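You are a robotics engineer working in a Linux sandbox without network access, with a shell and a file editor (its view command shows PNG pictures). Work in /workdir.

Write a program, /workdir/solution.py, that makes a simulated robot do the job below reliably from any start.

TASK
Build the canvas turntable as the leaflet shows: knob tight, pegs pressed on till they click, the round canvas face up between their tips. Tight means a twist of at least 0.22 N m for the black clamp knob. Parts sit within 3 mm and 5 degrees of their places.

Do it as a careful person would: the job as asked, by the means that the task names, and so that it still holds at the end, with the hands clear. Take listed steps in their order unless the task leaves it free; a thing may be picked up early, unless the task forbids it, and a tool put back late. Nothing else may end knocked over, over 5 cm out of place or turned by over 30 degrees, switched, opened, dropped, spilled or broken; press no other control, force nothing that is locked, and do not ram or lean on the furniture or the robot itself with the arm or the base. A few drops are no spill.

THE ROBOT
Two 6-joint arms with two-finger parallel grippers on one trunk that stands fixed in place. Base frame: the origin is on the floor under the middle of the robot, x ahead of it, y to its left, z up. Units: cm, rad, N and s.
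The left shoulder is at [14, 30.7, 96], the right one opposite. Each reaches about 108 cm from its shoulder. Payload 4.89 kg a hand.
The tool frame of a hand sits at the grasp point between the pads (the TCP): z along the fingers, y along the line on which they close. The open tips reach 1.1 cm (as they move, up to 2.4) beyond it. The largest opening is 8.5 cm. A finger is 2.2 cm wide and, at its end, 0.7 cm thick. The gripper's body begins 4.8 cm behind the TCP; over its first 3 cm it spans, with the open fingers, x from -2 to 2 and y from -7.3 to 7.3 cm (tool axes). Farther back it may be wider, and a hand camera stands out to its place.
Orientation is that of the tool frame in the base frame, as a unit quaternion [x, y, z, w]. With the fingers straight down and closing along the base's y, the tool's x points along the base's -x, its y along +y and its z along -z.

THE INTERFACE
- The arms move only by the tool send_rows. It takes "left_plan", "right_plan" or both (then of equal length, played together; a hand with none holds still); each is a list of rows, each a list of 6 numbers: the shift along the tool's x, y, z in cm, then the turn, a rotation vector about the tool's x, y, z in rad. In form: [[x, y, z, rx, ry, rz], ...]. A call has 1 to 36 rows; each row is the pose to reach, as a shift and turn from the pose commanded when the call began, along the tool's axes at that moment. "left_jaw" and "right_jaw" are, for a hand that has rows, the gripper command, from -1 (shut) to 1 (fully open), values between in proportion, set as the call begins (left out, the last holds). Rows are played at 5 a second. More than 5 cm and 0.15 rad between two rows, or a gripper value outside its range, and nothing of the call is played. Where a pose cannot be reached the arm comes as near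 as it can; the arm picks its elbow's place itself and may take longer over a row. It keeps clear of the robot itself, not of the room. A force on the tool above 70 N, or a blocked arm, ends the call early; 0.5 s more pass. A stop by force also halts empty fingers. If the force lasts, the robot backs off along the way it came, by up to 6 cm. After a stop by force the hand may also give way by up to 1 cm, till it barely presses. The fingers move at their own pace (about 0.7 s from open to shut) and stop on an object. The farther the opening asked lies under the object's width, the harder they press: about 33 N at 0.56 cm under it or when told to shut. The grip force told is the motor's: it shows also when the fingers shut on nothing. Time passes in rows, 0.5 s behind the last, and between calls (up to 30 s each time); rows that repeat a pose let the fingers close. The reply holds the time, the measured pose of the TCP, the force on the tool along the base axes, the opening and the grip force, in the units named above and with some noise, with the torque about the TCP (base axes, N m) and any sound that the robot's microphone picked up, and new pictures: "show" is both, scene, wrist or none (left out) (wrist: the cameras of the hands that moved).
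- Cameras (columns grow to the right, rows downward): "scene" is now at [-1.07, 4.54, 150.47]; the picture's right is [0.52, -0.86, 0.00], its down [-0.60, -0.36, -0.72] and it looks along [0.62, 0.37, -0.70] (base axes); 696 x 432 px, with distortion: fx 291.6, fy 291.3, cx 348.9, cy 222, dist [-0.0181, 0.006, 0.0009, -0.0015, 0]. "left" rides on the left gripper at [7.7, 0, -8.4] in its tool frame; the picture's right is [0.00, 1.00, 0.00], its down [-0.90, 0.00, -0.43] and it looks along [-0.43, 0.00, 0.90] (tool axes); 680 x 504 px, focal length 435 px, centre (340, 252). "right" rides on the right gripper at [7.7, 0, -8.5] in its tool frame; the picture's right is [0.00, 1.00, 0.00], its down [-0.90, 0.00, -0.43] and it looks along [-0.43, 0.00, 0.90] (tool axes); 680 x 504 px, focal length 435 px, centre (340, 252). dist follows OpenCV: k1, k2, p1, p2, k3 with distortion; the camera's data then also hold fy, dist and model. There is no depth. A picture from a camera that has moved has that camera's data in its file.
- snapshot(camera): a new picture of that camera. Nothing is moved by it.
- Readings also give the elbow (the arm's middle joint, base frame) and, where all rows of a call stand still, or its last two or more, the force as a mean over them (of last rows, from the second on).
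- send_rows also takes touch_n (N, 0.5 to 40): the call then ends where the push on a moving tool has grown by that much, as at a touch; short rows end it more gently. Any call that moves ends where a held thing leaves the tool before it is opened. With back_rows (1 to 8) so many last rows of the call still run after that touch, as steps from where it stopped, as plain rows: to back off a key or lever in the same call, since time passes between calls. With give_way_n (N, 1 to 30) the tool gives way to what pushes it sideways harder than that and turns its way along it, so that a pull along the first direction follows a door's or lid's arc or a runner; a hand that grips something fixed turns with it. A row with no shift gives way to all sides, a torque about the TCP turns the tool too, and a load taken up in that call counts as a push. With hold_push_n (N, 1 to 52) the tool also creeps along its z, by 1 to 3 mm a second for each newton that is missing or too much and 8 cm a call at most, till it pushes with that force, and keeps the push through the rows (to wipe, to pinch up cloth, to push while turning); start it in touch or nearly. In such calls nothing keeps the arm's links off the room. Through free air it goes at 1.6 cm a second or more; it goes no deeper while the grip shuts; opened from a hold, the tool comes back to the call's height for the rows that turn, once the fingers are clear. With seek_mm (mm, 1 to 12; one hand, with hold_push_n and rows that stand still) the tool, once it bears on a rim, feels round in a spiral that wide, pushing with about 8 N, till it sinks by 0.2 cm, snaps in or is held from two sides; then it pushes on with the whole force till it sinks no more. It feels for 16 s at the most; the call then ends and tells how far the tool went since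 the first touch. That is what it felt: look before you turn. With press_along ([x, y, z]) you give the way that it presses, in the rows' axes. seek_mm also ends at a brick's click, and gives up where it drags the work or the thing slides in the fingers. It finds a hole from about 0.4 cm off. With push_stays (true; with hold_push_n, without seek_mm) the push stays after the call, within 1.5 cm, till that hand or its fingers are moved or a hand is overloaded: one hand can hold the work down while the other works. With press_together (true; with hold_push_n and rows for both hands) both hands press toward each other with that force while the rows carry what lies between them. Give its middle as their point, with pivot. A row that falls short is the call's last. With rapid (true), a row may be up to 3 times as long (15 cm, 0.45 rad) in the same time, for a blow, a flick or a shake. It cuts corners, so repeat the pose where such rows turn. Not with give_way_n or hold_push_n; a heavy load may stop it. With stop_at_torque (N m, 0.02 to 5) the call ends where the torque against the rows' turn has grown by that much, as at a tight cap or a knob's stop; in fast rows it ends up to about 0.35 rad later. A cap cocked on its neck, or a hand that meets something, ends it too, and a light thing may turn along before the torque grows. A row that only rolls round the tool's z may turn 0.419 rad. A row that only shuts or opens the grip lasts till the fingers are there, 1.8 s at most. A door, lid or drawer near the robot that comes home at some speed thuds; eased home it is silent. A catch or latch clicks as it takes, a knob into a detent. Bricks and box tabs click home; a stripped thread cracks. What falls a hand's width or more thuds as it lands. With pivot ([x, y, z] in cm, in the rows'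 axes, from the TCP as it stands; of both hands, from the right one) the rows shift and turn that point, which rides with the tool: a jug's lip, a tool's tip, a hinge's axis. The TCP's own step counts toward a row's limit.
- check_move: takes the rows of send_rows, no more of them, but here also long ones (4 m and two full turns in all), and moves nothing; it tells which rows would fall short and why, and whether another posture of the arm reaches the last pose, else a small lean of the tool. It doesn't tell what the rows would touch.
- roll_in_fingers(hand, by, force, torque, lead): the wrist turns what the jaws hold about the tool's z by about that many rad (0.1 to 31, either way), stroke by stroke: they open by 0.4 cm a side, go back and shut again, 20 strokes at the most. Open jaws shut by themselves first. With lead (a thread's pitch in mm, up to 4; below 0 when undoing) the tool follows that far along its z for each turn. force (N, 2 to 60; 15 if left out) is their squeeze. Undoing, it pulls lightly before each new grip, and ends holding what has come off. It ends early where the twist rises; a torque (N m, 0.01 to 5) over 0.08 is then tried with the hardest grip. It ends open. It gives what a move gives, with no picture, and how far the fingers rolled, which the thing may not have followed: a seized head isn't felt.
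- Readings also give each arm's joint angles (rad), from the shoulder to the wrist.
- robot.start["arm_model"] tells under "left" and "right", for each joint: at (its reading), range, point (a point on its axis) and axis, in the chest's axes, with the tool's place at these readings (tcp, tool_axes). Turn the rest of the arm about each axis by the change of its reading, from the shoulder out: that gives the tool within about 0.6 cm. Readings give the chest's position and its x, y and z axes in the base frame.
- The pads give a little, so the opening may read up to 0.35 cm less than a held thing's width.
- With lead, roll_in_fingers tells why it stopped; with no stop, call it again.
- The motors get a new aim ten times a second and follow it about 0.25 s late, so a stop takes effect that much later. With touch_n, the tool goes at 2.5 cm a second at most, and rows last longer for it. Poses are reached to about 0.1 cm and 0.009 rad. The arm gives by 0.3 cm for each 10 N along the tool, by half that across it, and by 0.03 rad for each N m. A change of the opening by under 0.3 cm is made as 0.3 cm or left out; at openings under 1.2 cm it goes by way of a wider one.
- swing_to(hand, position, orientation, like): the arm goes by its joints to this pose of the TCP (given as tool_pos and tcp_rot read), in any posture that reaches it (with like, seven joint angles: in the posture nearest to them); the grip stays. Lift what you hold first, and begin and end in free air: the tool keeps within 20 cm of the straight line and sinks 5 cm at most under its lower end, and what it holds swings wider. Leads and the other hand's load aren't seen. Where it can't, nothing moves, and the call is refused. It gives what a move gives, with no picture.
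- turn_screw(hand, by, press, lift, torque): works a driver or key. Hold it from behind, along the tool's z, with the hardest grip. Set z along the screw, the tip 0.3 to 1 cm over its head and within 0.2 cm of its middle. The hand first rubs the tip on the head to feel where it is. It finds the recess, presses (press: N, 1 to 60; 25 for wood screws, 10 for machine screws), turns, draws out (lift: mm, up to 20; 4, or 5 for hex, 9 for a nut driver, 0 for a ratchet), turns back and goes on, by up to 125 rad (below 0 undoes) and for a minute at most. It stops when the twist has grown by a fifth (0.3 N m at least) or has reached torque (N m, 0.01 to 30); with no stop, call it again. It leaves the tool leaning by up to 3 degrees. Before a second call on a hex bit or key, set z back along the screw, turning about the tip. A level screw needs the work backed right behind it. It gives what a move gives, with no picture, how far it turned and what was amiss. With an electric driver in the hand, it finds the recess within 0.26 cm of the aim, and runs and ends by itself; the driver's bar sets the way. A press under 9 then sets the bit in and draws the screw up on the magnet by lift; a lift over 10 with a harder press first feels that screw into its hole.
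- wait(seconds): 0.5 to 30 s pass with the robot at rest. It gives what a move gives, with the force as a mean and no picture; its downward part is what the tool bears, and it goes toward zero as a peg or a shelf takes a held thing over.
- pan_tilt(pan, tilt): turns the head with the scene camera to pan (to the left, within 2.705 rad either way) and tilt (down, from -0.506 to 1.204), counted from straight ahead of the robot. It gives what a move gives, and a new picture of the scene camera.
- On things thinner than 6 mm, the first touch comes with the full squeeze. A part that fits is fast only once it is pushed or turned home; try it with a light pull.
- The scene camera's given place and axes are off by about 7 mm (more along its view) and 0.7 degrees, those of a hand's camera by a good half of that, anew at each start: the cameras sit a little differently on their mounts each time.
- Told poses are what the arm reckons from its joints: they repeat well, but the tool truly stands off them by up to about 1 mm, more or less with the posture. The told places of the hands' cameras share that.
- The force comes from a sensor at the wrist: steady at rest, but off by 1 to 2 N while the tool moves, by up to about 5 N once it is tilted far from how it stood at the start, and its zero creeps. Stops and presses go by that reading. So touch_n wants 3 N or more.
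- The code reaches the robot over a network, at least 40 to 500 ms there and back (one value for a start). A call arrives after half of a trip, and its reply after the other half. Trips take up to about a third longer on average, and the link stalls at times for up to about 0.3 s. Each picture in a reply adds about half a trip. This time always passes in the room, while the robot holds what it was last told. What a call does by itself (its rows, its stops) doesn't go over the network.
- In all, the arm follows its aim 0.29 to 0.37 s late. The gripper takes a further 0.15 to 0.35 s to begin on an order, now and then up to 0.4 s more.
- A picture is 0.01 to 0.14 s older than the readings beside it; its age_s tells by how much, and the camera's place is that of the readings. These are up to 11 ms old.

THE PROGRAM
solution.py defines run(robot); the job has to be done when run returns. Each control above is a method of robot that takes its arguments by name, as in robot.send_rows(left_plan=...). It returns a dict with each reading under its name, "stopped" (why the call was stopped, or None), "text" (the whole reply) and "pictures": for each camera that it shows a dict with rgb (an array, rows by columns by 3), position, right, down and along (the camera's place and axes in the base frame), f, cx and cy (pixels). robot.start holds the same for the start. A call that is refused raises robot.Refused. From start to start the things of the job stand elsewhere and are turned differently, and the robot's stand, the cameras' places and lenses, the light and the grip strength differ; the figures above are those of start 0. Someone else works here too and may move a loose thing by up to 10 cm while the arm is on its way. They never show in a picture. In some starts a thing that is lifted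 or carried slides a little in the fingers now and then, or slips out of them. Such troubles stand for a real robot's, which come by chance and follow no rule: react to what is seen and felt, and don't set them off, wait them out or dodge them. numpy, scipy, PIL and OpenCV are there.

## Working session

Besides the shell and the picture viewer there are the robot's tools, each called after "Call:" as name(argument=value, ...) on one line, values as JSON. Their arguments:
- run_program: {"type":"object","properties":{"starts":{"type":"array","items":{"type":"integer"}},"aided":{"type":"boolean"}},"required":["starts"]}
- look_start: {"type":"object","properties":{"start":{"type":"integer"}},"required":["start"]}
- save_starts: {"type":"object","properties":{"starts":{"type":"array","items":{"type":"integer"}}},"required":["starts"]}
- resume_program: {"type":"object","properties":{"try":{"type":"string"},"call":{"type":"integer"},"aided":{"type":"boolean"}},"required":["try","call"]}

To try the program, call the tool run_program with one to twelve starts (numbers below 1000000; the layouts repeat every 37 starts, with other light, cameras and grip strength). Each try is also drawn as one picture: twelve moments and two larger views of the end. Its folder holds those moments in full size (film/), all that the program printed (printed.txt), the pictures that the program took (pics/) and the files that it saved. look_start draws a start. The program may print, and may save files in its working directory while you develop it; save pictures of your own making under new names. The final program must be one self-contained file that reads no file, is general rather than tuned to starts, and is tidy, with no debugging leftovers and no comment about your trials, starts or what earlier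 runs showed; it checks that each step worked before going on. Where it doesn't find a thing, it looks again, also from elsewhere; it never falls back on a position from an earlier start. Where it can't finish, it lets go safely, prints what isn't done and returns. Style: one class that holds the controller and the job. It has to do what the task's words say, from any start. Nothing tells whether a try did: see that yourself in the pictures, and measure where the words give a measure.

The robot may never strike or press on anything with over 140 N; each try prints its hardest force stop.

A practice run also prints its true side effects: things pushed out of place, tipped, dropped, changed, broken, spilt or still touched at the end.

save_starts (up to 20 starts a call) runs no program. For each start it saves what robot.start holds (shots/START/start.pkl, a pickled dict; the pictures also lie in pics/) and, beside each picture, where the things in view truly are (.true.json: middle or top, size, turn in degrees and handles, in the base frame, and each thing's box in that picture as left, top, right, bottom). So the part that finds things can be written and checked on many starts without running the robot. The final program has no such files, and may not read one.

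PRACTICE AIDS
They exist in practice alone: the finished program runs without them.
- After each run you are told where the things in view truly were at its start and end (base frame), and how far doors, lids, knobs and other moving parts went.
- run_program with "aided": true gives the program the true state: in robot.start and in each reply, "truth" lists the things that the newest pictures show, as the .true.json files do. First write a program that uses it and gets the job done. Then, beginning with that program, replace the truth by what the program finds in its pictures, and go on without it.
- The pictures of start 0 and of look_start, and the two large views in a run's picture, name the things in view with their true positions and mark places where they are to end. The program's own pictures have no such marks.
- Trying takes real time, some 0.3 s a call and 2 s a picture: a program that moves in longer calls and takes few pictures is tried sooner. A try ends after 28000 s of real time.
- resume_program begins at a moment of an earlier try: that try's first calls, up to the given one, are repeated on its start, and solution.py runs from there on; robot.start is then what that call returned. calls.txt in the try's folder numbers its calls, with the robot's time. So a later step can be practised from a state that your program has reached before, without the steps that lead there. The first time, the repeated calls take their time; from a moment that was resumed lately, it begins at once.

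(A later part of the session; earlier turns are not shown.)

```bash
cd /workdir && ls && wc -l src/*.py && cat mk.sh
```

```text
__pycache__
bak
dev
mk.sh
pics
runs
shots
solution.py
src
start0
tab.py
v.png
v2.png
v3.png
  604 src/a_vision.py
 1008 src/b_job.py
   82 src/c_dev.py
 1694 total
#!/bin/sh
cd /workdir
if [ "$1" = final ]; then cat src/a_vision.py src/b_job.py > solution.py; else cat src/a_vision.py src/b_job.py src/c_dev.py $2 > solution.py; fi
python3 -m py_compile solution.py && wc -l solution.py
```

```bash
cd /workdir && cat src/b_job.py | sed -n 1,520p
```

```text
def camera_mount(views):
    """The camera's true pose as seen from its told one, from several views of the laid-out arms."""
    marks = np.array([[x, y, 0.8] for x in (-2.5, 4.0) for y in (-0.8, 0.8)])
    rest, mount, error = PARTS["arm"].rest, np.eye(4), np.inf
    for _ in range(2):
        arms, sightings = [], []
        for view in views:
            view.camera = view.told @ mount
            for _, pose in detect(view, "arm", rest):
                same = [i for i, arm in enumerate(arms) if gap(arm[:3, 3], pose[:3, 3]) < 1.6
                        and abs(wrap(yaw_of(arm) - yaw_of(pose))) < 0.1]
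                if not same:
                    arms.append(pose)
                sightings.append((view, (same or [len(arms) - 1])[0],
                                  project(view, carry(pose, marks))))
        if len(sightings) < len(arms) + len(views):
            break

        def misses(values):
            terms = [values[:3] / 2, values[3:6] / 0.035]
            for view, index, pixels in sightings:
                view.camera = view.told @ nudged(np.eye(4), values[:6])
                x, y, yaw = values[6 + 3 * index:9 + 3 * index]
                terms.append((project(view, carry(upright((x, y, rest), yaw), marks)) - pixels).ravel())
            return np.concatenate(terms)

        guess = np.r_[np.zeros(6), np.ravel([(*arm[:2, 3], yaw_of(arm)) for arm in arms])]
        solved = least_squares(misses, guess, loss="soft_l1", f_scale=0.4, x_scale="jac")
        mount, error = nudged(np.eye(4), solved.x[:6]), np.median(np.abs(solved.fun[6:]))
    return mount, error


# --------------------------------------------------------------------------------------------- job

STEPS = ("washer", "bearing", "platter") + 4 * ("arm",) + ("ring", "knob") + 4 * ("peg",) + ("canvas",)
KNOB_TWIST, KNOB_HEIGHT, THREAD_PITCH = 0.34, 83.2, 0.125
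STILL = [0.0] * 6


def row_of(step):
    rotation = Rotation.from_matrix(step[:3, :3]).as_rotvec()
    return np.r_[step[:3, 3], rotation * (np.linalg.norm(rotation) > 1e-4)]


class TurntableBuilder:
    """Moves the two arms, keeps track of what the camera has seen, and builds the turntable."""

    def __init__(self, robot):
        self.robot = robot
        self.tools, self.clicked = {}, False
        self.held = self.lost = None
        self.take(robot.start)
        self.offset = robot.start["pictures"]["left"]["position"] - carry(self.tool, CAMERA_PLACE)
        self.mount = np.eye(4)
        self.bases = {hand: np.array(robot.start["arm_model"][hand]["point"][0], float)
                      for hand in self.tools}
        self.to_do = list(STEPS)
        self.loose = {name: [] for name in STEPS}
        self.stand = None
        self.pieces = [("foot", 0.0, 0.0, 0.0)]
        self.steadying = False
        self.rack = self.homes = None
        self.blocked = []
        self.idle_force = 0.0
        self.canvas_aim = np.zeros(3)

    # Moving

    @property
    def tool(self):
        return self.tools["left"]

    def take(self, reply):
        """Notes the readings of a reply; interrupts the work if they show that a part is lost."""
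        self.reading = reply
        self.clicked |= any(line.startswith("heard") and ("snap" in line or "click" in line)
                            for line in reply["text"].splitlines())
        for hand in ("left", "right"):
            self.tools[hand] = pose_of(reply[hand + "_tool_pos"],
                                       Rotation.from_quat(reply[hand + "_tcp_rot"]).as_matrix())
        if self.held and (reply["left_opening"] < max(self.held.hold.width - 0.6, 0.12)
                          or "left the tool" in str(reply.get("stopped"))):
            name, self.lost, self.held = self.held.name, self.tool @ self.held.grip, None
            raise InterruptedError(f"The {name} slipped from the fingers.")

    def send(self, rows, hand="left", opening=None, **options):
        """Plays rows; tells whether the call was stopped."""
        options[hand + "_plan"] = [[float(value) for value in row] for row in rows]
        if opening is not None:
            options[hand + "_jaw"] = float(np.clip(opening / 4.25 - 1, -1, 1))
        self.take(self.robot.send_rows(**options))
        return bool(self.reading["stopped"])

    def play(self, path, hand="left", opening=None, **options):
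        """Takes a hand through the poses in as few calls as may be; tells whether it was stopped."""
        while path:
            back, rows = np.linalg.inv(self.tools[hand]), []
            while path and len(rows) < 36 and (not rows or np.linalg.norm(rows[-1][3:]) < 2.9):
                rows.append(row_of(back @ path[0]))
                path = path[1:]
            if self.send(rows, hand, opening, **options):
                return True
        return False

    def move(self, goal, step=4.0, hand="left", opening=None, **options):
        """A straight move that comes to rest at its goal; tells whether it was stopped."""
        path = stretch(self.tools[hand], goal, step) + [goal] * 2
        return self.play(path, hand, opening, **options)

    def set_opening(self, opening, hand="left"):
        self.send([STILL], hand, opening)

    def easy_heading(self, point):
        """The heading at which the left wrist is in the middle of its range over this point."""
        x, y = point[:2] - self.bases["left"][:2]
        return np.arctan2(y, x) + np.arcsin(13.3 / max(np.hypot(x, y), 20))

    def wrist_turn(self, point, heading):
        return wrap(heading - self.easy_heading(point))

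    def travel(self, goal, opening=None):
        """Goes over everything to a fingers-down pose, the way round that the wrist allows."""
        self.fingers_down_again()
        for _ in range(3):
            start = self.tool
            reach = max(self.held.grip[2, 3] + 0.5, 2.4) if self.held else 2.4
            level = max(81.8, self.top_height()) + 2.2 + reach
            if gap(start[:3, 3], goal[:3, 3]) < 1.0 and min(tilt_of(start), tilt_of(goal)) > 3:
                level = min(level, max(start[2, 3], goal[2, 3]))
            joints = self.reading["left_joint angles"]
            now = joints[6] - joints[0]
            now += wrap(yaw_of(start) + np.pi - now)
            then = self.easy_heading(goal[:3, 3]) + self.wrist_turn(goal[:3, 3], yaw_of(goal) + np.pi)
            (out, up), (near, over) = way_up(start, level), way_up(goal, level)
            self.play(stretch(start, out, 3) + stretch(out, up, 3) + stretch(up, over, 4, then - now)
                      + stretch(over, near, 3) + stretch(near, goal, 3) + [goal] * 2, opening=opening)
            if np.linalg.norm(self.tool[:3, 3] - goal[:3, 3]) < 0.8:
                return True
        return False

    def swing(self, goal, posture):
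        self.take(self.robot.swing_to(
            hand="left", position=goal[:3, 3].tolist(), like=posture,
            orientation=Rotation.from_matrix(goal[:3, :3]).as_quat().tolist()))

    def push(self, force, rows=5, goal=None, **options):
        """Presses straight down with this force, and makes a small step to a goal meanwhile."""
        row = STILL if goal is None else row_of(np.linalg.inv(self.tool) @ goal)
        self.send([row] * rows, hold_push_n=force, press_along=(-UP @ self.tool[:3, :3]).tolist(), **options)

    def ease_off(self):
        """Takes away the push that the arm's spring still holds."""
        for _ in range(4):
            force = self.reading["left_ft_force"][2] - self.idle_force
            if force < 2.5:
                break
            self.play([raised(self.tool, 0.032 * force)] * 3)

    def park_right_hand(self):
        goal = pose_of(self.bases["right"] + (36, 20, 108), fingers_down(0))
        self.move(goal, hand="right")

    # Seeing

    def look(self):
        picture = self.robot.snapshot(camera="left")["pictures"]["left"]
        view = view_of(picture, self.offset, self.mount, self.reading["left_opening"])
        self.tools["left"] = view.tool
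        return view

    def built(self, pieces=None):
        """The model of the turntable so far, in the frame of its stand."""
        return joined(*((PARTS[name].shape, *place) for name, *place in pieces or self.pieces))

    def has(self, name):
        return sum(piece[0] == name for piece in self.pieces)

    def top_height(self):
        return TABLE + max(post[4] for post in self.built().posts) + (1.0 if self.has("peg") else 0.2)

    def in_work_zone(self, pose):
        """Whether this lies beside or before the foot, and not toward the leaflet behind it."""
        foot = self.stand[:3, 3]
        outward = unit(np.arctan2(foot[1], foot[0]))
        return (pose[:3, 3] - foot) @ outward < 19 and gap(pose[:3, 3], foot) < 56

    def missing(self, name):
        return len(self.loose[name]) < self.to_do.count(name)

    def record(self, view, wanted=None):
        """Brings the places of the loose parts up to date with a picture."""
        before = list(view.blockers)
        for name in set(self.to_do):
            part = PARTS[name]
            if wanted and name != wanted and part.face[1] > 5:
                continue
            view.blockers = before + [(self.built(), self.stand)]
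            if self.rack is not None and name != "canvas":
                view.blockers += [(RACK, self.rack)]
                view.blockers += [(PARTS["canvas"].shape, pose) for pose in self.loose["canvas"]]
            heights = {part.rest, BOARD, TABLE} if name == wanted else {part.rest}
            found = sorted((entry for height in heights for entry in detect(view, name, height)),
                           key=lambda entry: -entry[0])
            circle = np.array([(part.face[1] + 3 * (name == "arm")) * unit(angle) + part.face[2] * UP
                               for angle in np.arange(0, 6.28, 0.4)])
            unseen = [pose for pose in self.loose[name] if not in_sight(view, carry(pose, circle)).all()]
            self.loose[name] = []
            self.note(name, [pose for _, pose in found] + unseen)
            if name == wanted and self.missing(name):
                self.note(name, self.askew(view, name)[:1])
        view.blockers = before

    def askew(self, view, name):
        """Poses of a part of this kind that isn't yet known and doesn't lie as it was laid out."""
        known = [(kind, pose) for kind, places in self.loose.items() for pose in places]
        known += [(piece[0], self.place_of(piece)) for piece in self.pieces if piece[0] == name]
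        known = [(PARTS[kind].shape, pose) for kind, pose in known if PARTS[kind].face[1] < 5]
        return [pose for pose in detect_askew(view, name, known) if self.in_work_zone(pose)]

    def note(self, name, poses):
        for pose in poses:
            if self.in_work_zone(pose) and all(gap(pose[:3, 3], other[:3, 3]) > 2.1
                                               for other in self.loose[name]):
                self.loose[name].append(pose)

    def forget(self, name, pose):
        self.loose[name] = [other for other in self.loose[name] if gap(other[:3, 3], pose[:3, 3]) > 2]

    def overlook(self, point):
        """A picture from high above a point of the table."""
        heading = np.arctan2(point[1], point[0])
        self.travel(viewpoint(np.r_[point[:2], TABLE], heading, 46, 5, -0.2), opening=8.5)
        return self.look()

    def spots_round(self, point):
        """Spots over the table, beside a point and before it, as the robot sees it."""
        outward = np.arctan2(point[1], point[0])
        return [point + ahead * unit(outward) + aside * unit(outward + np.pi / 2) for ahead, aside in
                ((-2, -22), (-2, 24), (0, 0), (-14, 0), (-12, -36), (-12, 36), (8, 14), (6, -12))]

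    def find_foot(self):
        """Looks for the foot where the head faces the table, and round there."""
        scene = self.robot.start["pictures"]["scene"]
        eye, along = np.asarray(scene["position"]), np.asarray(scene["along"])
        aim = eye + along * (TABLE - eye[2]) / along[2]
        aim[:2] *= min(1, 80 / np.hypot(*aim[:2]))
        for spot in [aim] + self.spots_round(aim):
            found = detect(self.overlook(spot), "foot", TABLE)
            if found:
                self.stand = upright(np.r_[found[0][1][:2, 3], TABLE])
                return
        raise RuntimeError("the foot isn't to be seen")

    def survey(self):
        """Finds all parts from above, and calibrates the camera on the arms."""
        views = []
        for spot in self.spots_round(self.stand[:3, 3]):
            views.append(self.overlook(spot))
            self.record(views[-1])
            if all(len(places) >= STEPS.count(name) for name, places in self.loose.items()):
                break
        if len(self.loose["arm"]) < 2 or not self.loose["peg"] or not self.loose["canvas"]:
            raise RuntimeError("the parts aren't to be seen")
        self.calibrate()
        for view in views:
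            view.camera = view.told @ self.mount
            self.record(view)
        pegs = np.median([pose[:3, 3] for pose in self.loose["peg"]], 0)
        canvas = self.loose["canvas"][0][:3, 3]
        self.rack = upright(np.r_[canvas[:2], TABLE], np.arctan2(*(canvas - pegs)[1::-1]))
        self.homes = {name: list(places) for name, places in self.loose.items()}

    def calibrate(self):
        middle = np.median([pose[:3, 3] for pose in self.loose["arm"]], 0)
        for attempt in range(2):
            views = []
            for swing, height, aside in ((0, 30, -9), (1.3, 32, 0), (2.5, 21, 0), (0.2, 17, 0),
                                         (-1.3, 24, 0), (-2.5, 30, -9)):
                heading = self.easy_heading(middle) + swing - 0.2 * attempt
                point = middle + aside * unit(heading + np.pi / 2)
                self.travel(viewpoint(point, heading, height, 0.27 * height))
                views.append(self.look())
            self.mount, error = camera_mount(views)
            if error < 0.8:
                return
        raise RuntimeError("the hand camera can't be calibrated")

    def follow(self, view, wide=False):
        """Measures where the turntable stands and how its platter is turned; tells whether it could."""
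        spins = self.has("platter")
        shape = self.built(self.pieces[3:] if spins else None)
        twist = 0.1 if spins else 0.0
        guesses = [self.stand]
        if wide:
            name = "platter" if spins else "foot"
            height = PARTS[name].seat or TABLE
            guesses += [upright(np.r_[guess[:2, 3], TABLE], yaw_of(self.stand))
                        for guess in round_guesses(view, name, height)[:3]]
        best, support = None, 0.55
        for guess in guesses:
            if wide and spins:
                guess = best_turn(view, shape, sweep(view, shape, guess, [0.6, 0.6, 0, 0, 0, 0]),
                                  2 * np.pi if self.has("arm") else np.pi / 2)
            pose = sweep(view, shape, guess, [0.7 - 4 * twist] * 2 + [0, 0, 0, twist])
            pose, share = fit(view, shape, pose, [1, 1, 0, 0, 0, twist])
            if share > support:
                best, support = pose, share
        if best is not None:
            self.stand = best
        return best is not None

    def look_at_turntable(self, heading, aim=(0, 0, 0)):
        """Looks at the turntable, and at the held part; gives the picture once the platter rests."""
        height = 22 if self.has("platter") else 20
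        ahead = -0.3 if self.held and self.held.name == "platter" else 5
        for attempt in range(6):
            point = carry(self.stand, 0.5 * np.asarray(aim))
            point[2] = 81.2 if self.has("platter") else 78.4
            if attempt in (2, 4):
                self.travel(viewpoint(point, heading + 0.3 * attempt - 0.9, 40, 2 * ahead - 1))
            else:
                self.travel(viewpoint(point, heading, height, ahead))
            view, before = self.look(), self.stand
            view.blockers += [(PARTS[name].shape, pose) for name, places in self.loose.items()
                              for pose in places if gap(pose[:3, 3], self.stand[:3, 3]) < 10]
            if self.held:
                self.measure_grip(view)
            if self.follow(view) or self.follow(view, wide=True):
                if (attempt not in (2, 4) and gap(before[:3, 3], self.stand[:3, 3]) < 1.5
                        and abs(wrap(yaw_of(before) - yaw_of(self.stand))) < 0.04):
                    return view
        raise RuntimeError("the turntable isn't to be seen at rest")

    def measure_grip(self, view):
        """Measures how the held part sits between the fingers; tells whether it could."""
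        held = self.held
        shape, expected = PARTS[held.name].shape, view.tool @ held.grip
        twist = 0.02 if held.name in ("arm", "platter") else 0.0
        if held.name == "canvas":
            free = [0, 0, 0.1, 0.005, 0.005, 0]
            flat = view.tool @ self.canvas_grip(held.grip[:3, 3])
            pose = sweep(view, CANVAS_RIM, flat, [0, 0, 0.25, 0.008, 0.008, 0])
            pose = between_ends(view, fit(view, CANVAS_RIM, pose, free)[0])
            pose, support = fit(view, CANVAS_RIM, pose, free)
            sure = support > 0.25
        else:
            free = [0.5, 0.2, 0.5, 0.01, 0.1, twist]
            pose = sweep(view, shape, expected, [0.4, 0.2, 0, 0, 0, 0])
            pose, _ = fit(view, shape, pose, [0.5, 0.2, 0, 0, 0, twist])
            slid, support = fit(view, shape, pose, free)
            change = np.linalg.inv(pose) @ slid
            if abs(change[2, 3]) > 0.14 or tilt_of(change) > 0.045:
                pose = slid
            for tilts in ([0.0], np.linspace(-0.6, 0.6, 13)):
                for tilt in tilts if support < 0.6 else ():
                    trial = turned(expected, tilt * expected[:3, 1], carry(expected, held.hold.middle * UP))
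                    trial = sweep(view, shape, trial, [1.2, 0, 0.9, 0, 0, 0])
                    trial, share = fit(view, shape, trial, free)
                    if share > support + 0.03:
                        pose, support = trial, share
            sure = support > 0.4
        if sure:
            held.grip = np.linalg.inv(view.tool) @ pose
        view.blockers.append((shape, view.tool @ held.grip))
        return sure

    # Picking up

    def turn_of(self, pose):
        """Parts are taken from the turntable outward; one that lies askew off it waits for more room."""
        distance = gap(pose[:3, 3], self.stand[:3, 3])
        return tilt_of(pose) > 0.3 and distance > 12, distance

    def find(self, name):
        """Looks at a loose part from close by, searching first for one that has gone astray."""
        part = PARTS[name]
        height, ahead = (29, 6.5) if part.face[1] > 5 else (21, 5.5)
        spots = self.spots_round(self.stand[:3, 3])
        point = self.homes[name][0][:3, 3] if self.homes[name] else self.rack[:3, 3]
        if self.lost is not None:
            point, self.lost = self.lost[:3, 3], None
            spots = [point, point + (-9, 6, 0), point + (5, -10, 0)] + spots
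        misses = 0
        while misses < 5:
            if self.missing(name) and spots:
                self.record(self.overlook(spots.pop(0)), name)
            elif self.loose[name]:
                pose = min(self.loose[name], key=self.turn_of)
                point = carry(pose, part.hold.middle * UP) - part.hold.middle * UP
                heading = self.easy_heading(point) + (0, 0.7, -0.7, 1.4, -1.4)[misses]
                if name != "canvas" and tilt_of(pose) < 0.05 and not misses:
                    heading = yaw_of(self.best_grasp(name, pose)[0]) + np.pi
                self.travel(viewpoint(point, heading, height, ahead),
                            opening=part.hold.span if name != "canvas" else 8.5)
                view = self.look()
                self.forget(name, pose)
                remembered = list(self.loose[name])
                self.record(view, name)
                for other in self.loose[name]:
                    if gap(other[:3, 3], pose[:3, 3]) < 2 and all(other is not old for old in remembered):
                        return self.settled(view, name, other)
                spots, misses = [point] + spots, misses + 1
            elif part.face[1] < 5 and gap(point, self.rack[:3, 3]) < 20 and self.shift_canvas():
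                spots = [carry(self.rack, (-10, 0, 0))]
            else:
                break
        raise RuntimeError(f"the {name} isn't to be found")

    def settled(self, view, name, pose):
        """A part's pose measured again: level on what bears it, or else with a second picture."""
        part, eye = PARTS[name], view.camera[:3, 3]
        height = min((part.rest, part.seat, BOARD, TABLE), key=lambda z: abs(z - pose[2, 3]))
        point = eye + (pose[:3, 3] - eye) * (height - eye[2]) / (pose[2, 3] - eye[2])
        twist = 0.05 if name in ("arm", "platter") else 0.0
        best, _ = fit(view, part.shape, upright(point, yaw_of(pose)), [1, 1, 0, 0, 0, twist])
        self.forget(name, pose)
        if name == "canvas" or tilt_of(pose) > 0.07 or abs(height - pose[2, 3]) > 0.7:
            view.blockers.append((self.built(), self.stand))
            guesses = [guess for guess in self.askew(view, name) if gap(guess[:3, 3], point) < 5] + [pose]
            if match(view, part.shape, guesses[0]) > match(view, part.shape, best) + 0.1:
                heading = self.easy_heading(point)
                heading -= 1.2 * np.copysign(1, wrap(yaw_of(view.tool) + np.pi - heading))
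                self.travel(viewpoint(point, heading, eye[2] - height, 8))
                second = self.look()
                second.blockers += view.blockers[1:]
                best = seen_twice(view, second, name, guesses[:6])
        self.loose[name].append(best)
        return best

    def roomiest(self, name, place, tools, opening, costs):
        """Of tool poses at a part's place, the one that best keeps clear of all else, with its room."""
        things = [(self.built(), self.stand), (RACK, self.rack), (BOUNDS, self.rack)]
        things += [(PARTS[kind].shape, pose) for kind, places in self.loose.items() for pose in places
                   if kind != name or gap(pose[:3, 3], place[:3, 3]) > 2]
        balls = np.array([hand_balls(tool, opening, unit(
            self.easy_heading(backed(tool, 24.2)[:3, 3]) + np.pi / 2)) for tool in tools])
        centres, radii = balls[..., :3].reshape(-1, 3), balls[..., 3].ravel()
        room = [distance_to(shape, carry(np.linalg.inv(pose), centres)) for shape, pose in things]
        room.append(np.where(radii > 0, centres[:, 2] - BOARD, 2))
        room.append(np.hypot(*(centres - self.bases["left"])[:, :2].T) - 6)
        room = (np.min(room, 0) - radii).reshape(len(tools), -1).min(1)
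        worth = np.minimum(room, 2) - costs - 10 * (room < 0.15)
        for index, tool in enumerate(tools):
            wrist = abs(self.wrist_turn(tool[:3, 3], yaw_of(tool) + np.pi))
            worth[index] -= 0.3 * wrist + 20 * (wrist > 2.75 - 0.5 * (np.pi - tilt_of(tool)))
            for other in self.blocked:
                if gap(other[:3, 3], tool[:3, 3]) < 2 and abs(other[:3, 1] @ tool[:3, 1]) > 0.85:
                    worth[index] -= 1.5 + 1.5 * (other[:3, 0] @ tool[:3, 0] > 0.97)
        return tools[worth.argmax()], room[worth.argmax()]

    def grasp_at(self, name, pose, axes):
        """The tool pose with these axes that pinches the part and keeps the tips off the ground."""
        hold = PARTS[name].hold
        tips = carry(pose, hold.middle * UP) + (hold.middle - hold.tips) * axes[:, 2]
        lowest = extent(PARTS[name].shape, pose)[0][2]
        floor = max(lowest + min(hold.tips, 0.08), (BOARD if lowest > BOARD - 0.3 else TABLE) + 0.08)
        corner = tips[2] - np.abs(axes[2, :2]) @ (1.1, hold.width / 2 + 1)
        return backed(pose_of(tips + max(floor - corner, 0) * UP, axes), finger_reach(hold.width))

    def best_grasp(self, name, pose):
        """How to take a part: along its axis if that can be done, else leaning; with the room left."""
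        count = {"arm": 2, "platter": 4}.get(name, 24)
        if count == 24:
            way = np.arctan2(pose[2, 1], pose[2, 0]) if tilt_of(pose) > 0.02 else (
                self.easy_heading(pose[:3, 3]) - yaw_of(pose))
            pose = pose @ upright((0, 0, 0), way)
        tools, costs = [], []
        for lean in (0, 0.6, -0.6, -0.8, -1.0)[:1 if name == "platter" else 5]:
            for heading in 2 * np.pi * np.arange(count) / count:
                axes = pose[:3, :3] @ fingers_down(heading, lean)
                if axes[2, 2] < -0.5:
                    tools.append(self.grasp_at(name, pose, axes))
                    costs.append(4 * (lean != 0) + abs(lean) + 5 * abs(axes[2, 1]))
        if not tools:
            raise RuntimeError(f"the {name} lies upside down")
        return self.roomiest(name, pose, tools, PARTS[name].hold.span, np.array(costs))

    def grasp(self, name):
        """Closes the fingers on a loose part; tells whether it got that far."""
        part, pose = PARTS[name], self.find(name)
        goal, room = self.best_grasp(name, pose)
        hold, refusals = part.hold, sum(gap(other[:3, 3], goal[:3, 3]) < 1 for other in self.blocked)
        if (room < 0.15 or refusals > 1) and self.make_room(name, pose):
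            return False
        if name != "arm":
            pose = pose @ upright((0, 0, 0), yaw_of(np.linalg.inv(pose) @ goal) + np.pi)
        if self.travel(backed(goal, 3.5), opening=hold.span - np.clip(0.6 - 2 * room, 0, 0.8)):
            view = self.look()
            view.blockers += [(self.built(), self.stand), (RACK, self.rack)]
            slack = float(tilt_of(pose) > 0 or pose[2, 3] not in (part.rest, BOARD, TABLE))
            pose = sweep(view, part.shape, pose, [0.3, 0.3, 0.3 * slack, 0, 0, 0])
            pose, support = fit(view, part.shape, pose, [1, 1, 0.3 * slack, 0.03 * slack, 0.03 * slack,
                                                         0.03 * (name in ("arm", "platter"))])
            if support < 0.45:
                return False
            goal = self.grasp_at(name, pose, self.tool[:3, :3])
            if self.move(goal, 0.5, touch_n=5):
                self.move(backed(self.tool, 0.1))
        if np.linalg.norm(self.tool[:3, 3] - goal[:3, 3]) > 0.3 + 0.6 * (hold.middle - hold.tips):
            self.blocked.append(goal)
            self.move(backed(self.tool, 3.5))
            return False
        self.close_on(name, pose, hold)
        self.forget(name, pose)
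        return True

    def close_on(self, name, pose, hold):
        self.set_opening(0)
        grip = np.linalg.inv(self.tool) @ pose
        grip[1, 3] = 0
        self.held = SimpleNamespace(name=name, grip=grip, hold=hold)

    def vacant(self, names, but=None):
        """The places where parts of these kinds were laid out and nothing lies now, but one part."""
        taken = [pose[:3, 3] for places in self.loose.values() for pose in places if pose is not but]
        return [home for name in names for home in self.homes[name]
                if all(gap(home[:3, 3], point) > 3.5 for point in taken)]
```

```bash
cd /workdir && cat src/b_job.py | sed -n 520,1010p
```

```text
    def set_down(self):
        """Stands the held part upright on a vacant place of its kind, to be taken anew."""
        name, grip = self.held.name, self.held.grip
        shape, tools, places = PARTS[name].shape, [], []
        for home in self.vacant([name]) or self.homes[name]:
            for yaw in np.arange(0, 6.28, np.pi if name == "arm" else np.pi / 12):
                pose = home @ upright((0, 0, 0), yaw)
                shift = np.mean(extent(shape, home), 0) - np.mean(extent(shape, pose), 0)
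                places.append(pose_of(shift) @ pose)
                tools.append(places[-1] @ np.linalg.inv(grip))
        goal = self.roomiest(name, self.stand, tools, self.held.hold.span, 0)[0]
        self.travel(raised(goal, 3))
        self.move(raised(goal, -0.4), 0.3, touch_n=4)
        self.release()
        self.loose[name].append(goal @ grip)
        self.move(backed(self.tool, 5), 1.5)

    def make_room(self, name, pose):
        """Frees a part that the fingers can't get round; tells whether it tried."""
        if gap(pose[:3, 3], self.rack[:3, 3]) < 12 and self.shift_canvas():
            return True
        part = PARTS[name]
        middle = np.mean(extent(part.shape, pose), 0)
        homes = self.vacant([name] if name == "arm" else ["bearing", "ring", "knob"], pose)
        ways = [(np.mean(extent(part.shape, home), 0) - middle) * (1, 1, 0) for home in homes]
        ways = [way for way in ways if np.linalg.norm(way) > 1]
        if (name in ("peg", "platter") or tilt_of(pose) > 0.1 or not ways
                or abs(pose[2, 3] - homes[0][2, 3]) > 0.3):
            return False
        way = min(ways, key=np.linalg.norm)
        way *= min(1, 8 / np.linalg.norm(way))
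        heading = np.arctan2(-way[1], -way[0])
        axes = fingers_down(heading, 0.35)
        if name == "arm":
            axes = fingers_down(heading + np.pi * (abs(self.wrist_turn(middle, heading)) > 1.6))
        top = backed(pose_of(np.r_[middle[:2], pose[2, 3] + part.face[2]], axes), finger_reach(0))
        self.travel(backed(top, 2), opening=0)
        self.move(backed(top, -1), 0.3, touch_n=4)
        start = self.tool
        self.play(stretch(start, pose_of(way) @ start, 0.4), hold_push_n=5,
                  press_along=(-UP @ start[:3, :3]).tolist())
        self.move(backed(self.tool, 3), 1.0)
        self.forget(name, pose)
        self.lost = self.tool
        return True

    def shift_canvas(self):
        """Slides the canvas along its rack, off what lies under it; tells whether it did."""
        if not self.loose["canvas"] or gap(self.loose["canvas"][0][:3, 3], self.rack[:3, 3]) > 2:
            return False
        start, end = (pose_of(carry(self.rack, (along, 0, 7.8)), fingers_down(yaw_of(self.rack)))
                      for along in (-10, -3.4))
        self.travel(raised(start, 2), opening=0)
        self.move(start, 0.5, touch_n=5)
        self.move(end, 0.4, touch_n=10)
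        self.move(start, 1.5)
        self.loose["canvas"] = [upright(carry(self.rack, (5.3, 0, PARTS["canvas"].rest - TABLE)))]
        return True

    # Putting on

    def next_piece(self, name):
        """Where the next part of this kind belongs: (name, height, radius, bearing) on the stand."""
        radius = {"arm": ARM_RADIUS, "peg": STUD_RADIUS}.get(name, 0.0)
        taken = [piece[3] for piece in self.pieces if piece[0] == name]
        options = [(name, PARTS[name].seat - TABLE, radius, row)
                   for row in (ROWS if radius else [0.0]) if row not in taken]
        begun = [piece for piece in options if self.held and self.on_pin(piece)]
        if name == "arm" and not begun:
            back = np.pi * (self.held.grip[0, 0] > 0)
            return min(options, key=lambda piece: abs(self.wrist_turn(
                self.stand[:3, 3], yaw_of(self.stand) + piece[3] + back)))
        return (begun + options)[0]

    def place_of(self, piece):
        """A piece's pose; a peg is turned along its arm, other round parts to a gap between two arms."""
        name, height, radius, bearing = piece
        yaw, between = yaw_of(self.stand) + bearing, self.gap_heading()
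        yaw = {"arm": yaw, "peg": between + wrap(yaw - between, np.pi)}.get(name, between)
        return upright(carry(self.stand, radius * unit(bearing) + height * UP), yaw)

    def gap_heading(self):
        easy = self.easy_heading(self.stand[:3, 3])
        return easy + wrap(yaw_of(self.stand) - easy, np.pi / 2)

    def target(self, view, piece):
        """The pose at which the held part has to end; a peg goes by the arm that carries it."""
        seat = self.place_of(piece)
        if piece[0] == "peg":
            arm = self.place_of(("arm", PARTS["arm"].seat - TABLE, ARM_RADIUS, piece[3]))
            view.blockers.append((self.built([p for p in self.pieces if p[0] in ("ring", "knob")]),
                                  self.stand))
            arm, support = fit(view, PARTS["arm"].shape, arm, [0.1, 0.1, 0, 0, 0, 0.02])
            if support > 0.5:
                seat[:2, 3] = carry(arm, [STUD_RADIUS - ARM_RADIUS, 0, 0])[:2]
        return seat

    def holding(self, pose):
        """The tool pose at which the held part has this pose."""
        return pose @ np.linalg.inv(self.held.grip)

    @property
    def carried(self):
        """The pose of the held part."""
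        return self.tool @ self.held.grip

    def on_pin(self, piece):
        """Whether the held part is threaded over its pin."""
        now, seat = self.carried, self.place_of(piece)
        return (gap(now[:3, 3], seat[:3, 3]) < 0.4 and tilt_of(now) < 0.15
                and now[2, 3] < PARTS[piece[0]].pin + 0.1
                and (piece[0] != "arm" or abs(wrap(yaw_of(now) - yaw_of(seat))) < 0.15))

    def thread(self, piece):
        """Brings the held part over its pin and lowers it till it touches; tells whether it got there."""
        part = PARTS[piece[0]]
        heading = yaw_of(self.holding(self.place_of(piece))) + np.pi
        seat = self.target(self.look_at_turntable(heading, piece[2] * unit(piece[3])), piece)
        for _ in range(3):
            if self.move(self.holding(raised(seat, part.pin + 0.5 - part.seat)), 2.5, touch_n=8):
                return False
            self.measure_grip(self.look())
            now = self.carried
            if gap(now[:3, 3], seat[:3, 3]) < 0.25 and tilt_of(now) < 0.03:
                break
        self.idle_force = self.reading["left_ft_force"][2]
        above = pose_of(np.r_[seat[:2, 3] - now[:2, 3], part.pin - now[2, 3]]) @ self.tool
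        depths = np.r_[np.arange(-0.35, 0.6, 0.08), np.arange(0.7, part.pin - part.seat + 0.5, 0.25)]
        self.play([raised(above, -depth) for depth in depths], touch_n=4)
        return True

    def work_down(self, name):
        """Pushes, twists and wiggles the held part down its pin; tells whether it went all the way."""
        part = PARTS[name]
        enough = part.seat + {"washer": 0.5, "peg": 0.5}.get(name, 0.17)
        tries = [(10, 0, 0), (10, 0, 2), (10, 0, 4)]
        if name not in ("arm", "peg"):
            tries = [(5, 0, 0)] + 5 * [(5, 0.11, 0)] + [(8, 0, 2)] + 5 * [(8, -0.11, 0)] + [(10, 0, 4)]
        for force, twist, seek in tries:
            before = self.carried
            if before[2, 3] < enough:
                break
            self.push(force, goal=turned(self.tool, twist * UP, before[:3, 3]) if twist else None,
                      **{"seek_mm": seek} if seek else {})
            if enough < self.carried[2, 3] < before[2, 3] - 0.3 and name != "peg":
                self.move(raised(self.tool, part.seat - 0.3 - self.carried[2, 3]), 0.25, touch_n=5)
        return self.carried[2, 3] < enough

    def click_peg(self, piece):
        """Presses the held peg, leaning outward as the platter gives; tells whether it clicked.

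        The fingers slide down its sides at a harder push, which is therefore made on its shoulder.
        """
        peg, axes = self.carried, self.tool[:3, :3]
        lean, pivot = 0.03 * unit(yaw_of(self.stand) + piece[3] + np.pi / 2), np.r_[peg[:2, 3], 79.4]
        self.push(28, rows=6, goal=turned(self.tool, lean, pivot))
        if not self.clicked and self.held.hold is not PEG_TIP:
            self.ease_off()
            self.release()
            self.move(backed(pose_of(carry(peg, PEG_TIP.tips * UP), axes), finger_reach(PEG_TIP.width)), 1.0)
            self.close_on("peg", peg, PEG_TIP)
            self.push(28, rows=6, goal=turned(self.tool, lean, pivot))
        for force in (40, 50):
            if not self.clicked:
                self.push(force, rows=6)
        return self.clicked

    def level_platter(self):
        """Frees a platter that stays tilted from the pressing, by a light push on its highest peg."""
        shape = self.built(self.pieces[3:])
        pegs = [piece for piece in self.pieces if piece[0] == "peg"]
        for force in (4, 7, 10):
            view, pose = self.look_at_turntable(self.gap_heading()), self.stand
            for reaches in ((5, 4, 3, 2), (3, 2, 1.5, 1.5)):
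                pose, _ = fit(view, shape, pose, [1, 1, 0.3, 0.03, 0.03, 0.05], reaches)
            if tilt_of(pose) < 0.014:
                break
            highest = self.place_of(max(pegs, key=lambda peg: pose[2, :3] @ unit(peg[3])))
            top = backed(pose_of(carry(highest, 4.7 * UP), fingers_down(self.gap_heading())), finger_reach(0))
            self.travel(raised(top, 1), opening=0)
            self.move(raised(top, -0.8), 0.2, touch_n=force)
            self.move(raised(top, 2), 1.0)
            self.set_opening(3.8)

    def release(self):
        hold, self.held = self.held.hold, None
        self.set_opening(hold.span)

    def seated(self, piece):
        """Looks whether the part lies in its place on the turntable, from a second side if need be."""
        name, before, others = piece[0], self.stand, self.built()
        self.pieces.append(piece)
        point = carry(self.stand, 0.5 * piece[2] * unit(piece[3]))
        point[2] = 81.2 if self.has("platter") else 78.4
        lean = 0.1 if name == "peg" else 0.0
        for aside, height in ((0, 22), (0.6, 26)):
            self.travel(viewpoint(point, self.gap_heading() + aside, height, 5))
            view = self.look()
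            if self.follow(view) or self.follow(view, wide=True):
                view.blockers.append((others, self.stand))
                seat = self.place_of(piece)
                pose = sweep(view, PARTS[name].shape, seat, [0.1, 0.1, 0, lean, lean, 0])
                pose, support = fit(view, PARTS[name].shape, pose, [0.2, 0.2, 0.2, 0.03, 0.03, 0.02])
                if (support > 0.45 and gap(pose[:3, 3], seat[:3, 3]) < 0.3 and tilt_of(pose) < 0.07 + lean
                        and abs(pose[2, 3] - seat[2, 3]) < 0.5 and face_colour(view, name, pose) > 0.3):
                    return True
            self.stand = before
        self.lost = self.place_of(self.pieces.pop())
        return False

    def add(self, name):
        """Fetches a part and puts it on; tells whether it is in its place."""
        if not self.grasp(name):
            return False
        piece, self.clicked = self.next_piece(name), False
        threaded = self.on_pin(piece)
        if not threaded:
            self.move(backed(self.tool, 4), 1.0)
            if not self.measure_grip(self.look()) or self.held.grip[2, 2] > -0.92:
                self.set_down()
                return False
            if name == "platter":
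                x, y, _ = self.stand[:3, 3] - self.bases["right"]
                self.stand = upright(self.stand[:3, 3], np.arctan2(y, x) - ROWS[0])
        for _ in range(4):
            if ((threaded or self.thread(piece)) and self.work_down(name)
                    and (name != "peg" or self.click_peg(piece) or threaded)):
                break
            self.ease_off()
            self.move(raised(self.tool, 3), 1.0)
            threaded = False
        else:
            self.set_down()
            return False
        self.ease_off()
        if name == "platter":
            self.stand = upright(self.stand[:3, 3], yaw_of(self.stand) + wrap(
                yaw_of(self.carried) - yaw_of(self.stand), np.pi / 2))
        self.release()
        if name == "knob":
            self.tighten()
            piece = (name, KNOB_HEIGHT - TABLE, 0.0, 0.0)
        return self.seated(piece)

    # The knob

    def steady_platter(self):
        """Sets the right hand's fingers loosely on both sides of the arm that points toward it."""
        x, y, _ = self.stand[:3, 3] - self.bases["right"]
        heading = np.arctan2(y, x) + wrap(yaw_of(self.stand) + ROWS[0] - np.arctan2(y, x), np.pi / 2)
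        axes = fingers_down(heading, 0.9)
        tips = np.r_[self.stand[:2, 3], 81.25] - 8.4 * unit(heading)
        goal = pose_of(tips - 2.35 * axes[:, 2], axes)
        self.steadying = True
        self.move(pose_of(goal[:3, 3] - 16 * unit(heading) + 14 * UP, axes), hand="right", opening=5.0)
        self.move(raised(goal, 3), 2.5, hand="right")
        self.move(goal, 0.5, hand="right", touch_n=5)
        if self.tools["right"][2, 3] > goal[2, 3] + 0.45:
            raise RuntimeError("the right hand can't get at the platter")
        self.set_opening(2.6, "right")

    def free_platter(self):
        if self.steadying:
            self.set_opening(5.0, "right")
            tool = self.tools["right"]
            back = -14 * unit(yaw_of(tool) + np.pi) + 14 * UP
            away = pose_of(tool[:3, 3] + back, tool[:3, :3])
            self.play(stretch(tool, raised(tool, 3), 1.5) + stretch(raised(tool, 3), away), "right")
            self.park_right_hand()
            self.steadying = False

    def roll(self, angle, step, lead=0.0, **options):
        """Turns the tool about its own axis, following a thread; tells whether it was stopped."""
        count = int(np.ceil(abs(angle) / step))
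        angles = angle * np.arange(1, count + 1) / count
        return self.send([[0, 0, lead * a / (2 * np.pi), 0, 0, a] for a in angles], **options)

    def turn_left_over(self):
        """How far the left wrist can still turn clockwise."""
        return self.reading["left_joint angles"][6] + 2.8

    def regrip_knob(self):
        self.set_opening(5.4)
        self.roll(self.turn_left_over() - 5.6, 0.39)
        self.set_opening(0)

    def tighten(self):
        """Screws the knob down, stroke by stroke, until the wrist feels the twist."""
        knob, axis = PARTS["knob"], self.stand[:3, 3]
        height = knob.seat + knob.hold.tips + finger_reach(knob.hold.width)
        self.move(pose_of(np.r_[axis[:2], height], fingers_down(self.gap_heading())), 1.0)
        self.steady_platter()
        self.regrip_knob()
        self.push(5, rows=3)
        for _ in range(14):
            if self.roll(self.turn_left_over(), 0.3, THREAD_PITCH, stop_at_torque=0.15):
                break
            self.regrip_knob()
        else:
            raise RuntimeError("the knob turns without getting tight")
        twist = 0.0
        for _ in range(25):
            if self.turn_left_over() < 0.15:
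                self.regrip_knob()
            angle = np.clip(KNOB_TWIST - twist, 0.04, 0.14)
            self.send([[0, 0, 0, 0, 0, angle * share] for share in (0.3, 0.6, 1, 1, 1)])
            twist = self.reading["left_moment"][2]
            if twist > KNOB_TWIST:
                break
        else:
            raise RuntimeError("the knob doesn't get tight")
        self.set_opening(5.6)
        self.move(raised(self.tool, 5), 2.0)
        self.free_platter()

    # The canvas

    @staticmethod
    def sideways(heading, dip=0.0):
        """Tool axes with one finger above the other, the camera on the right."""
        return fingers_down(heading, np.pi / 2 - dip) @ turn(-np.pi / 2 * UP)

    def canvas_grip(self, middle):
        """The canvas's pose in the tool, flat between the pads, with its middle about here."""
        return pose_of((middle[0], 0.8, middle[2]), self.sideways(0).T)

    def fingers_down_again(self):
        """Draws a level hand back, lifts it and swings it into its usual posture."""
        if abs(self.tool[2, 1]) > 0.8:
            back = backed(self.tool, 4.6)
            high = pose_of(np.r_[back[:2, 3], 99.0], self.sideways(np.arctan2(*back[1::-1, 2]), 0.4))
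            self.play(stretch(self.tool, back, 1.0) + stretch(back, high, 2.0) + [high])
            point = np.r_[self.stand[:2, 3], 103.0]
            self.swing(pose_of(point, fingers_down(self.easy_heading(point))),
                       [-0.35, 0.1, 0, 1.8, 1.9, 1.57, 0])

    def canvas_heading(self):
        """A heading through a gap between two pegs that keeps the wrist away from the trunk."""
        x, y, _ = self.stand[:3, 3] - self.bases["left"]
        wanted = np.arctan2(y, x) + 0.45
        off = wrap(yaw_of(self.stand) - wanted, np.pi / 2)
        return wanted + off - np.clip(off, -0.22, 0.22)

    def canvas_offset(self):
        """Measures from above where the pegs stand, and how far the canvas lies off their middle."""
        canvas = PARTS["canvas"]
        pegs = self.built([piece for piece in self.pieces if piece[0] in ("arm", "peg")])
        for aside in (0, 0.6):
            seat = upright(np.r_[self.stand[:2, 3], canvas.seat])
            self.travel(viewpoint(seat[:3, 3], self.gap_heading() + aside, 32, 3, -0.2), opening=8.5)
            view = self.look()
            view.blockers.append((model([(0, 0, 8.05, -12, 1.6)]), seat))
            stand = sweep(view, pegs, best_turn(view, pegs, self.stand), [0.3, 0.3, 0, 0, 0, 0.05])
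            stand, support = fit(view, pegs, stand, [1, 1, 0, 0, 0, 0.1])
            if support > 0.45:
                self.stand, view.blockers[-1] = stand, (pegs, stand)
                pose = sweep(view, canvas.shape, seat, [0.8, 0.8, 0, 0, 0, 0])
                pose, _ = fit(view, canvas.shape, pose, [1, 1, 0, 0, 0, 0])
                if match(view, canvas.shape, pose) > 0.15 and face_colour(view, "canvas", pose) > 0.4:
                    return (pose[:3, 3] - stand[:3, 3]) * (1, 1, 0)
        return np.full(3, np.inf)

    def pick_canvas(self):
        """Takes the canvas by its faces, from its rack or off the pegs; tells whether it is held."""
        canvas, pose = PARTS["canvas"], self.find("canvas")
        if extent(canvas.shape, pose)[1][2] < canvas.rest:
            raise RuntimeError("the canvas lies flat, where no finger gets under it")
        heading, dip = yaw_of(self.rack) - 0.09, 0.31
        if gap(pose[:3, 3], self.stand[:3, 3]) < 10:
            self.canvas_offset()
            heading, dip = self.canvas_heading(), 0.1
        slope = turn(np.cross(UP, pose[:3, 2]))
        ahead, left = slope @ unit(heading), slope @ unit(heading + np.pi / 2)
        bite = carry(pose, 0.8 * UP) - 6.25 * ahead + 0.5 * left
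        goal = backed(pose_of(bite, slope @ self.sideways(heading, max(dip + ahead[2], 0))), 0.75)
        before = pose_of(-4.8 * ahead) @ goal
        start = np.r_[62.0, bite[1], 104.0]
        self.travel(pose_of(start, fingers_down(self.easy_heading(start))), opening=3.6)
        self.swing(pose_of(np.r_[before[:2, 3], 99.0], self.sideways(heading, 0.31)),
                   [0.15, 0.7, 0, 1.6, 0.5, -2.3, -1.35])
        self.move(raised(before, 3))
        self.move(before, 0.6, touch_n=6)
        view = self.look()
        seen = sweep(view, canvas.shape, pose, [0.5, 0.5, 0.2, 0, 0, 0])
        seen, support = fit(view, canvas.shape, seen, [0.2, 0.2, 0.1, 0.01, 0.01, 0])
        if support < 0.3 or self.move(goal, 0.5, touch_n=6):
            return False
        self.set_opening(0)
        self.held = SimpleNamespace(name="canvas", grip=self.canvas_grip((0.5, 0, 6.8)), hold=canvas.hold)
        self.loose["canvas"] = []
        self.move(backed(pose_of(bite + 3.5 * UP, self.sideways(heading)), 0.75), 0.4)
        return True

    def land_canvas(self, spot):
        """Lowers the held canvas to a spot till it touches; gives how high it stays above it."""
        goal = self.holding(upright(spot, self.canvas_heading()))
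        self.play([raised(self.tool, max(goal[2, 3] + 1.5 - self.tool[2, 3], 0))])
        self.move(raised(goal, 1.5), 0.5)
        self.play([raised(goal, height) for height in np.arange(1.4, -0.6, -0.12)], touch_n=3)
        return self.carried[2, 3] - spot[2]

    def lay_canvas(self):
        """Lowers the held canvas between the tips of the pegs, feeling round if it lands on one."""
        pegs = self.built([piece for piece in self.pieces if piece[0] in ("ring", "knob", "peg")])
        self.move(raised(self.tool, 96 - self.tool[2, 3]), 1.5)
        for height in (8.0, 3.5, 1.8):
            above = np.r_[self.stand[:2, 3], PARTS["canvas"].seat + height]
            self.move(self.holding(upright(above, self.canvas_heading())), 2.5)
            view = self.look()
            self.measure_grip(view)
            stand = sweep(view, pegs, best_turn(view, pegs, self.stand) if height > 5 else self.stand,
                          [0.3, 0.3, 0.2, 0, 0, 0.03])
            stand, support = fit(view, pegs, stand, [1, 1, 0.3, 0, 0, 0.05])
            if support > 0.4:
                self.stand = upright(np.r_[stand[:2, 3], TABLE], yaw_of(stand))
        seat = np.r_[self.stand[:2, 3], PARTS["canvas"].seat] + self.canvas_aim
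        spots = [seat] + [seat + radius * unit(yaw_of(self.stand) + angle) for radius in (0.3, 0.6)
                          for angle in np.pi / 4 * np.array([0, 4, 2, 6, 1, 5, 3, 7])]
        heights = []
        for spot in spots:
            heights.append(self.land_canvas(spot))
            if heights[-1] < 0.55:
                break
        else:
            spot = spots[np.argmin(heights)]
            self.land_canvas(spot)
        for _ in range(4):
            error = (spot - self.carried[:3, 3]) * (1, 1, 0)
            if np.linalg.norm(error) < 0.05:
                break
            self.play([pose_of(error) @ self.tool] * 2)
        self.release()
        self.fingers_down_again()

    def add_canvas(self):
        """Fetches the canvas and lays it on the pegs; tells whether it is in its place."""
        if not self.pick_canvas():
            return False
        self.lay_canvas()
        offset = self.canvas_offset()
        if np.linalg.norm(offset) < 0.23:
            return True
        if np.linalg.norm(offset) < 0.6:
            self.canvas_aim -= 0.7 * offset
        self.lost = self.stand
        return False

    # The whole job

    def attempt(self, name):
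        try:
            return self.add_canvas() if name == "canvas" else self.add(name)
        except InterruptedError as slip:
            print(slip)
            return False

    def build(self):
        self.park_right_hand()
        self.find_foot()
        self.survey()
        while self.to_do:
            if self.to_do[0] == "canvas":
                self.level_platter()
            if not any(self.attempt(self.to_do[0]) for _ in range(8)):
                raise RuntimeError(f"the {self.to_do[0]} won't go into its place")
            self.to_do.pop(0)

    def let_go(self):
        """Leaves both hands empty and clear of the work."""
        with suppress(InterruptedError):
            if self.held and self.held.name == "canvas":
                self.lay_canvas()
            elif self.held:
                self.set_down()
        self.fingers_down_again()
        self.set_opening(max(self.reading["left_opening"], 5.6))
        self.move(backed(self.tool, 6))
        self.free_platter()


def run(robot):
    builder = TurntableBuilder(robot)
    try:
        builder.build()
        print("The turntable is built.")
    except (RuntimeError, robot.Refused) as trouble:
        print(f"Stopped: {trouble}. Not done: {', '.join(builder.to_do)}.")
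        builder.let_go()
```

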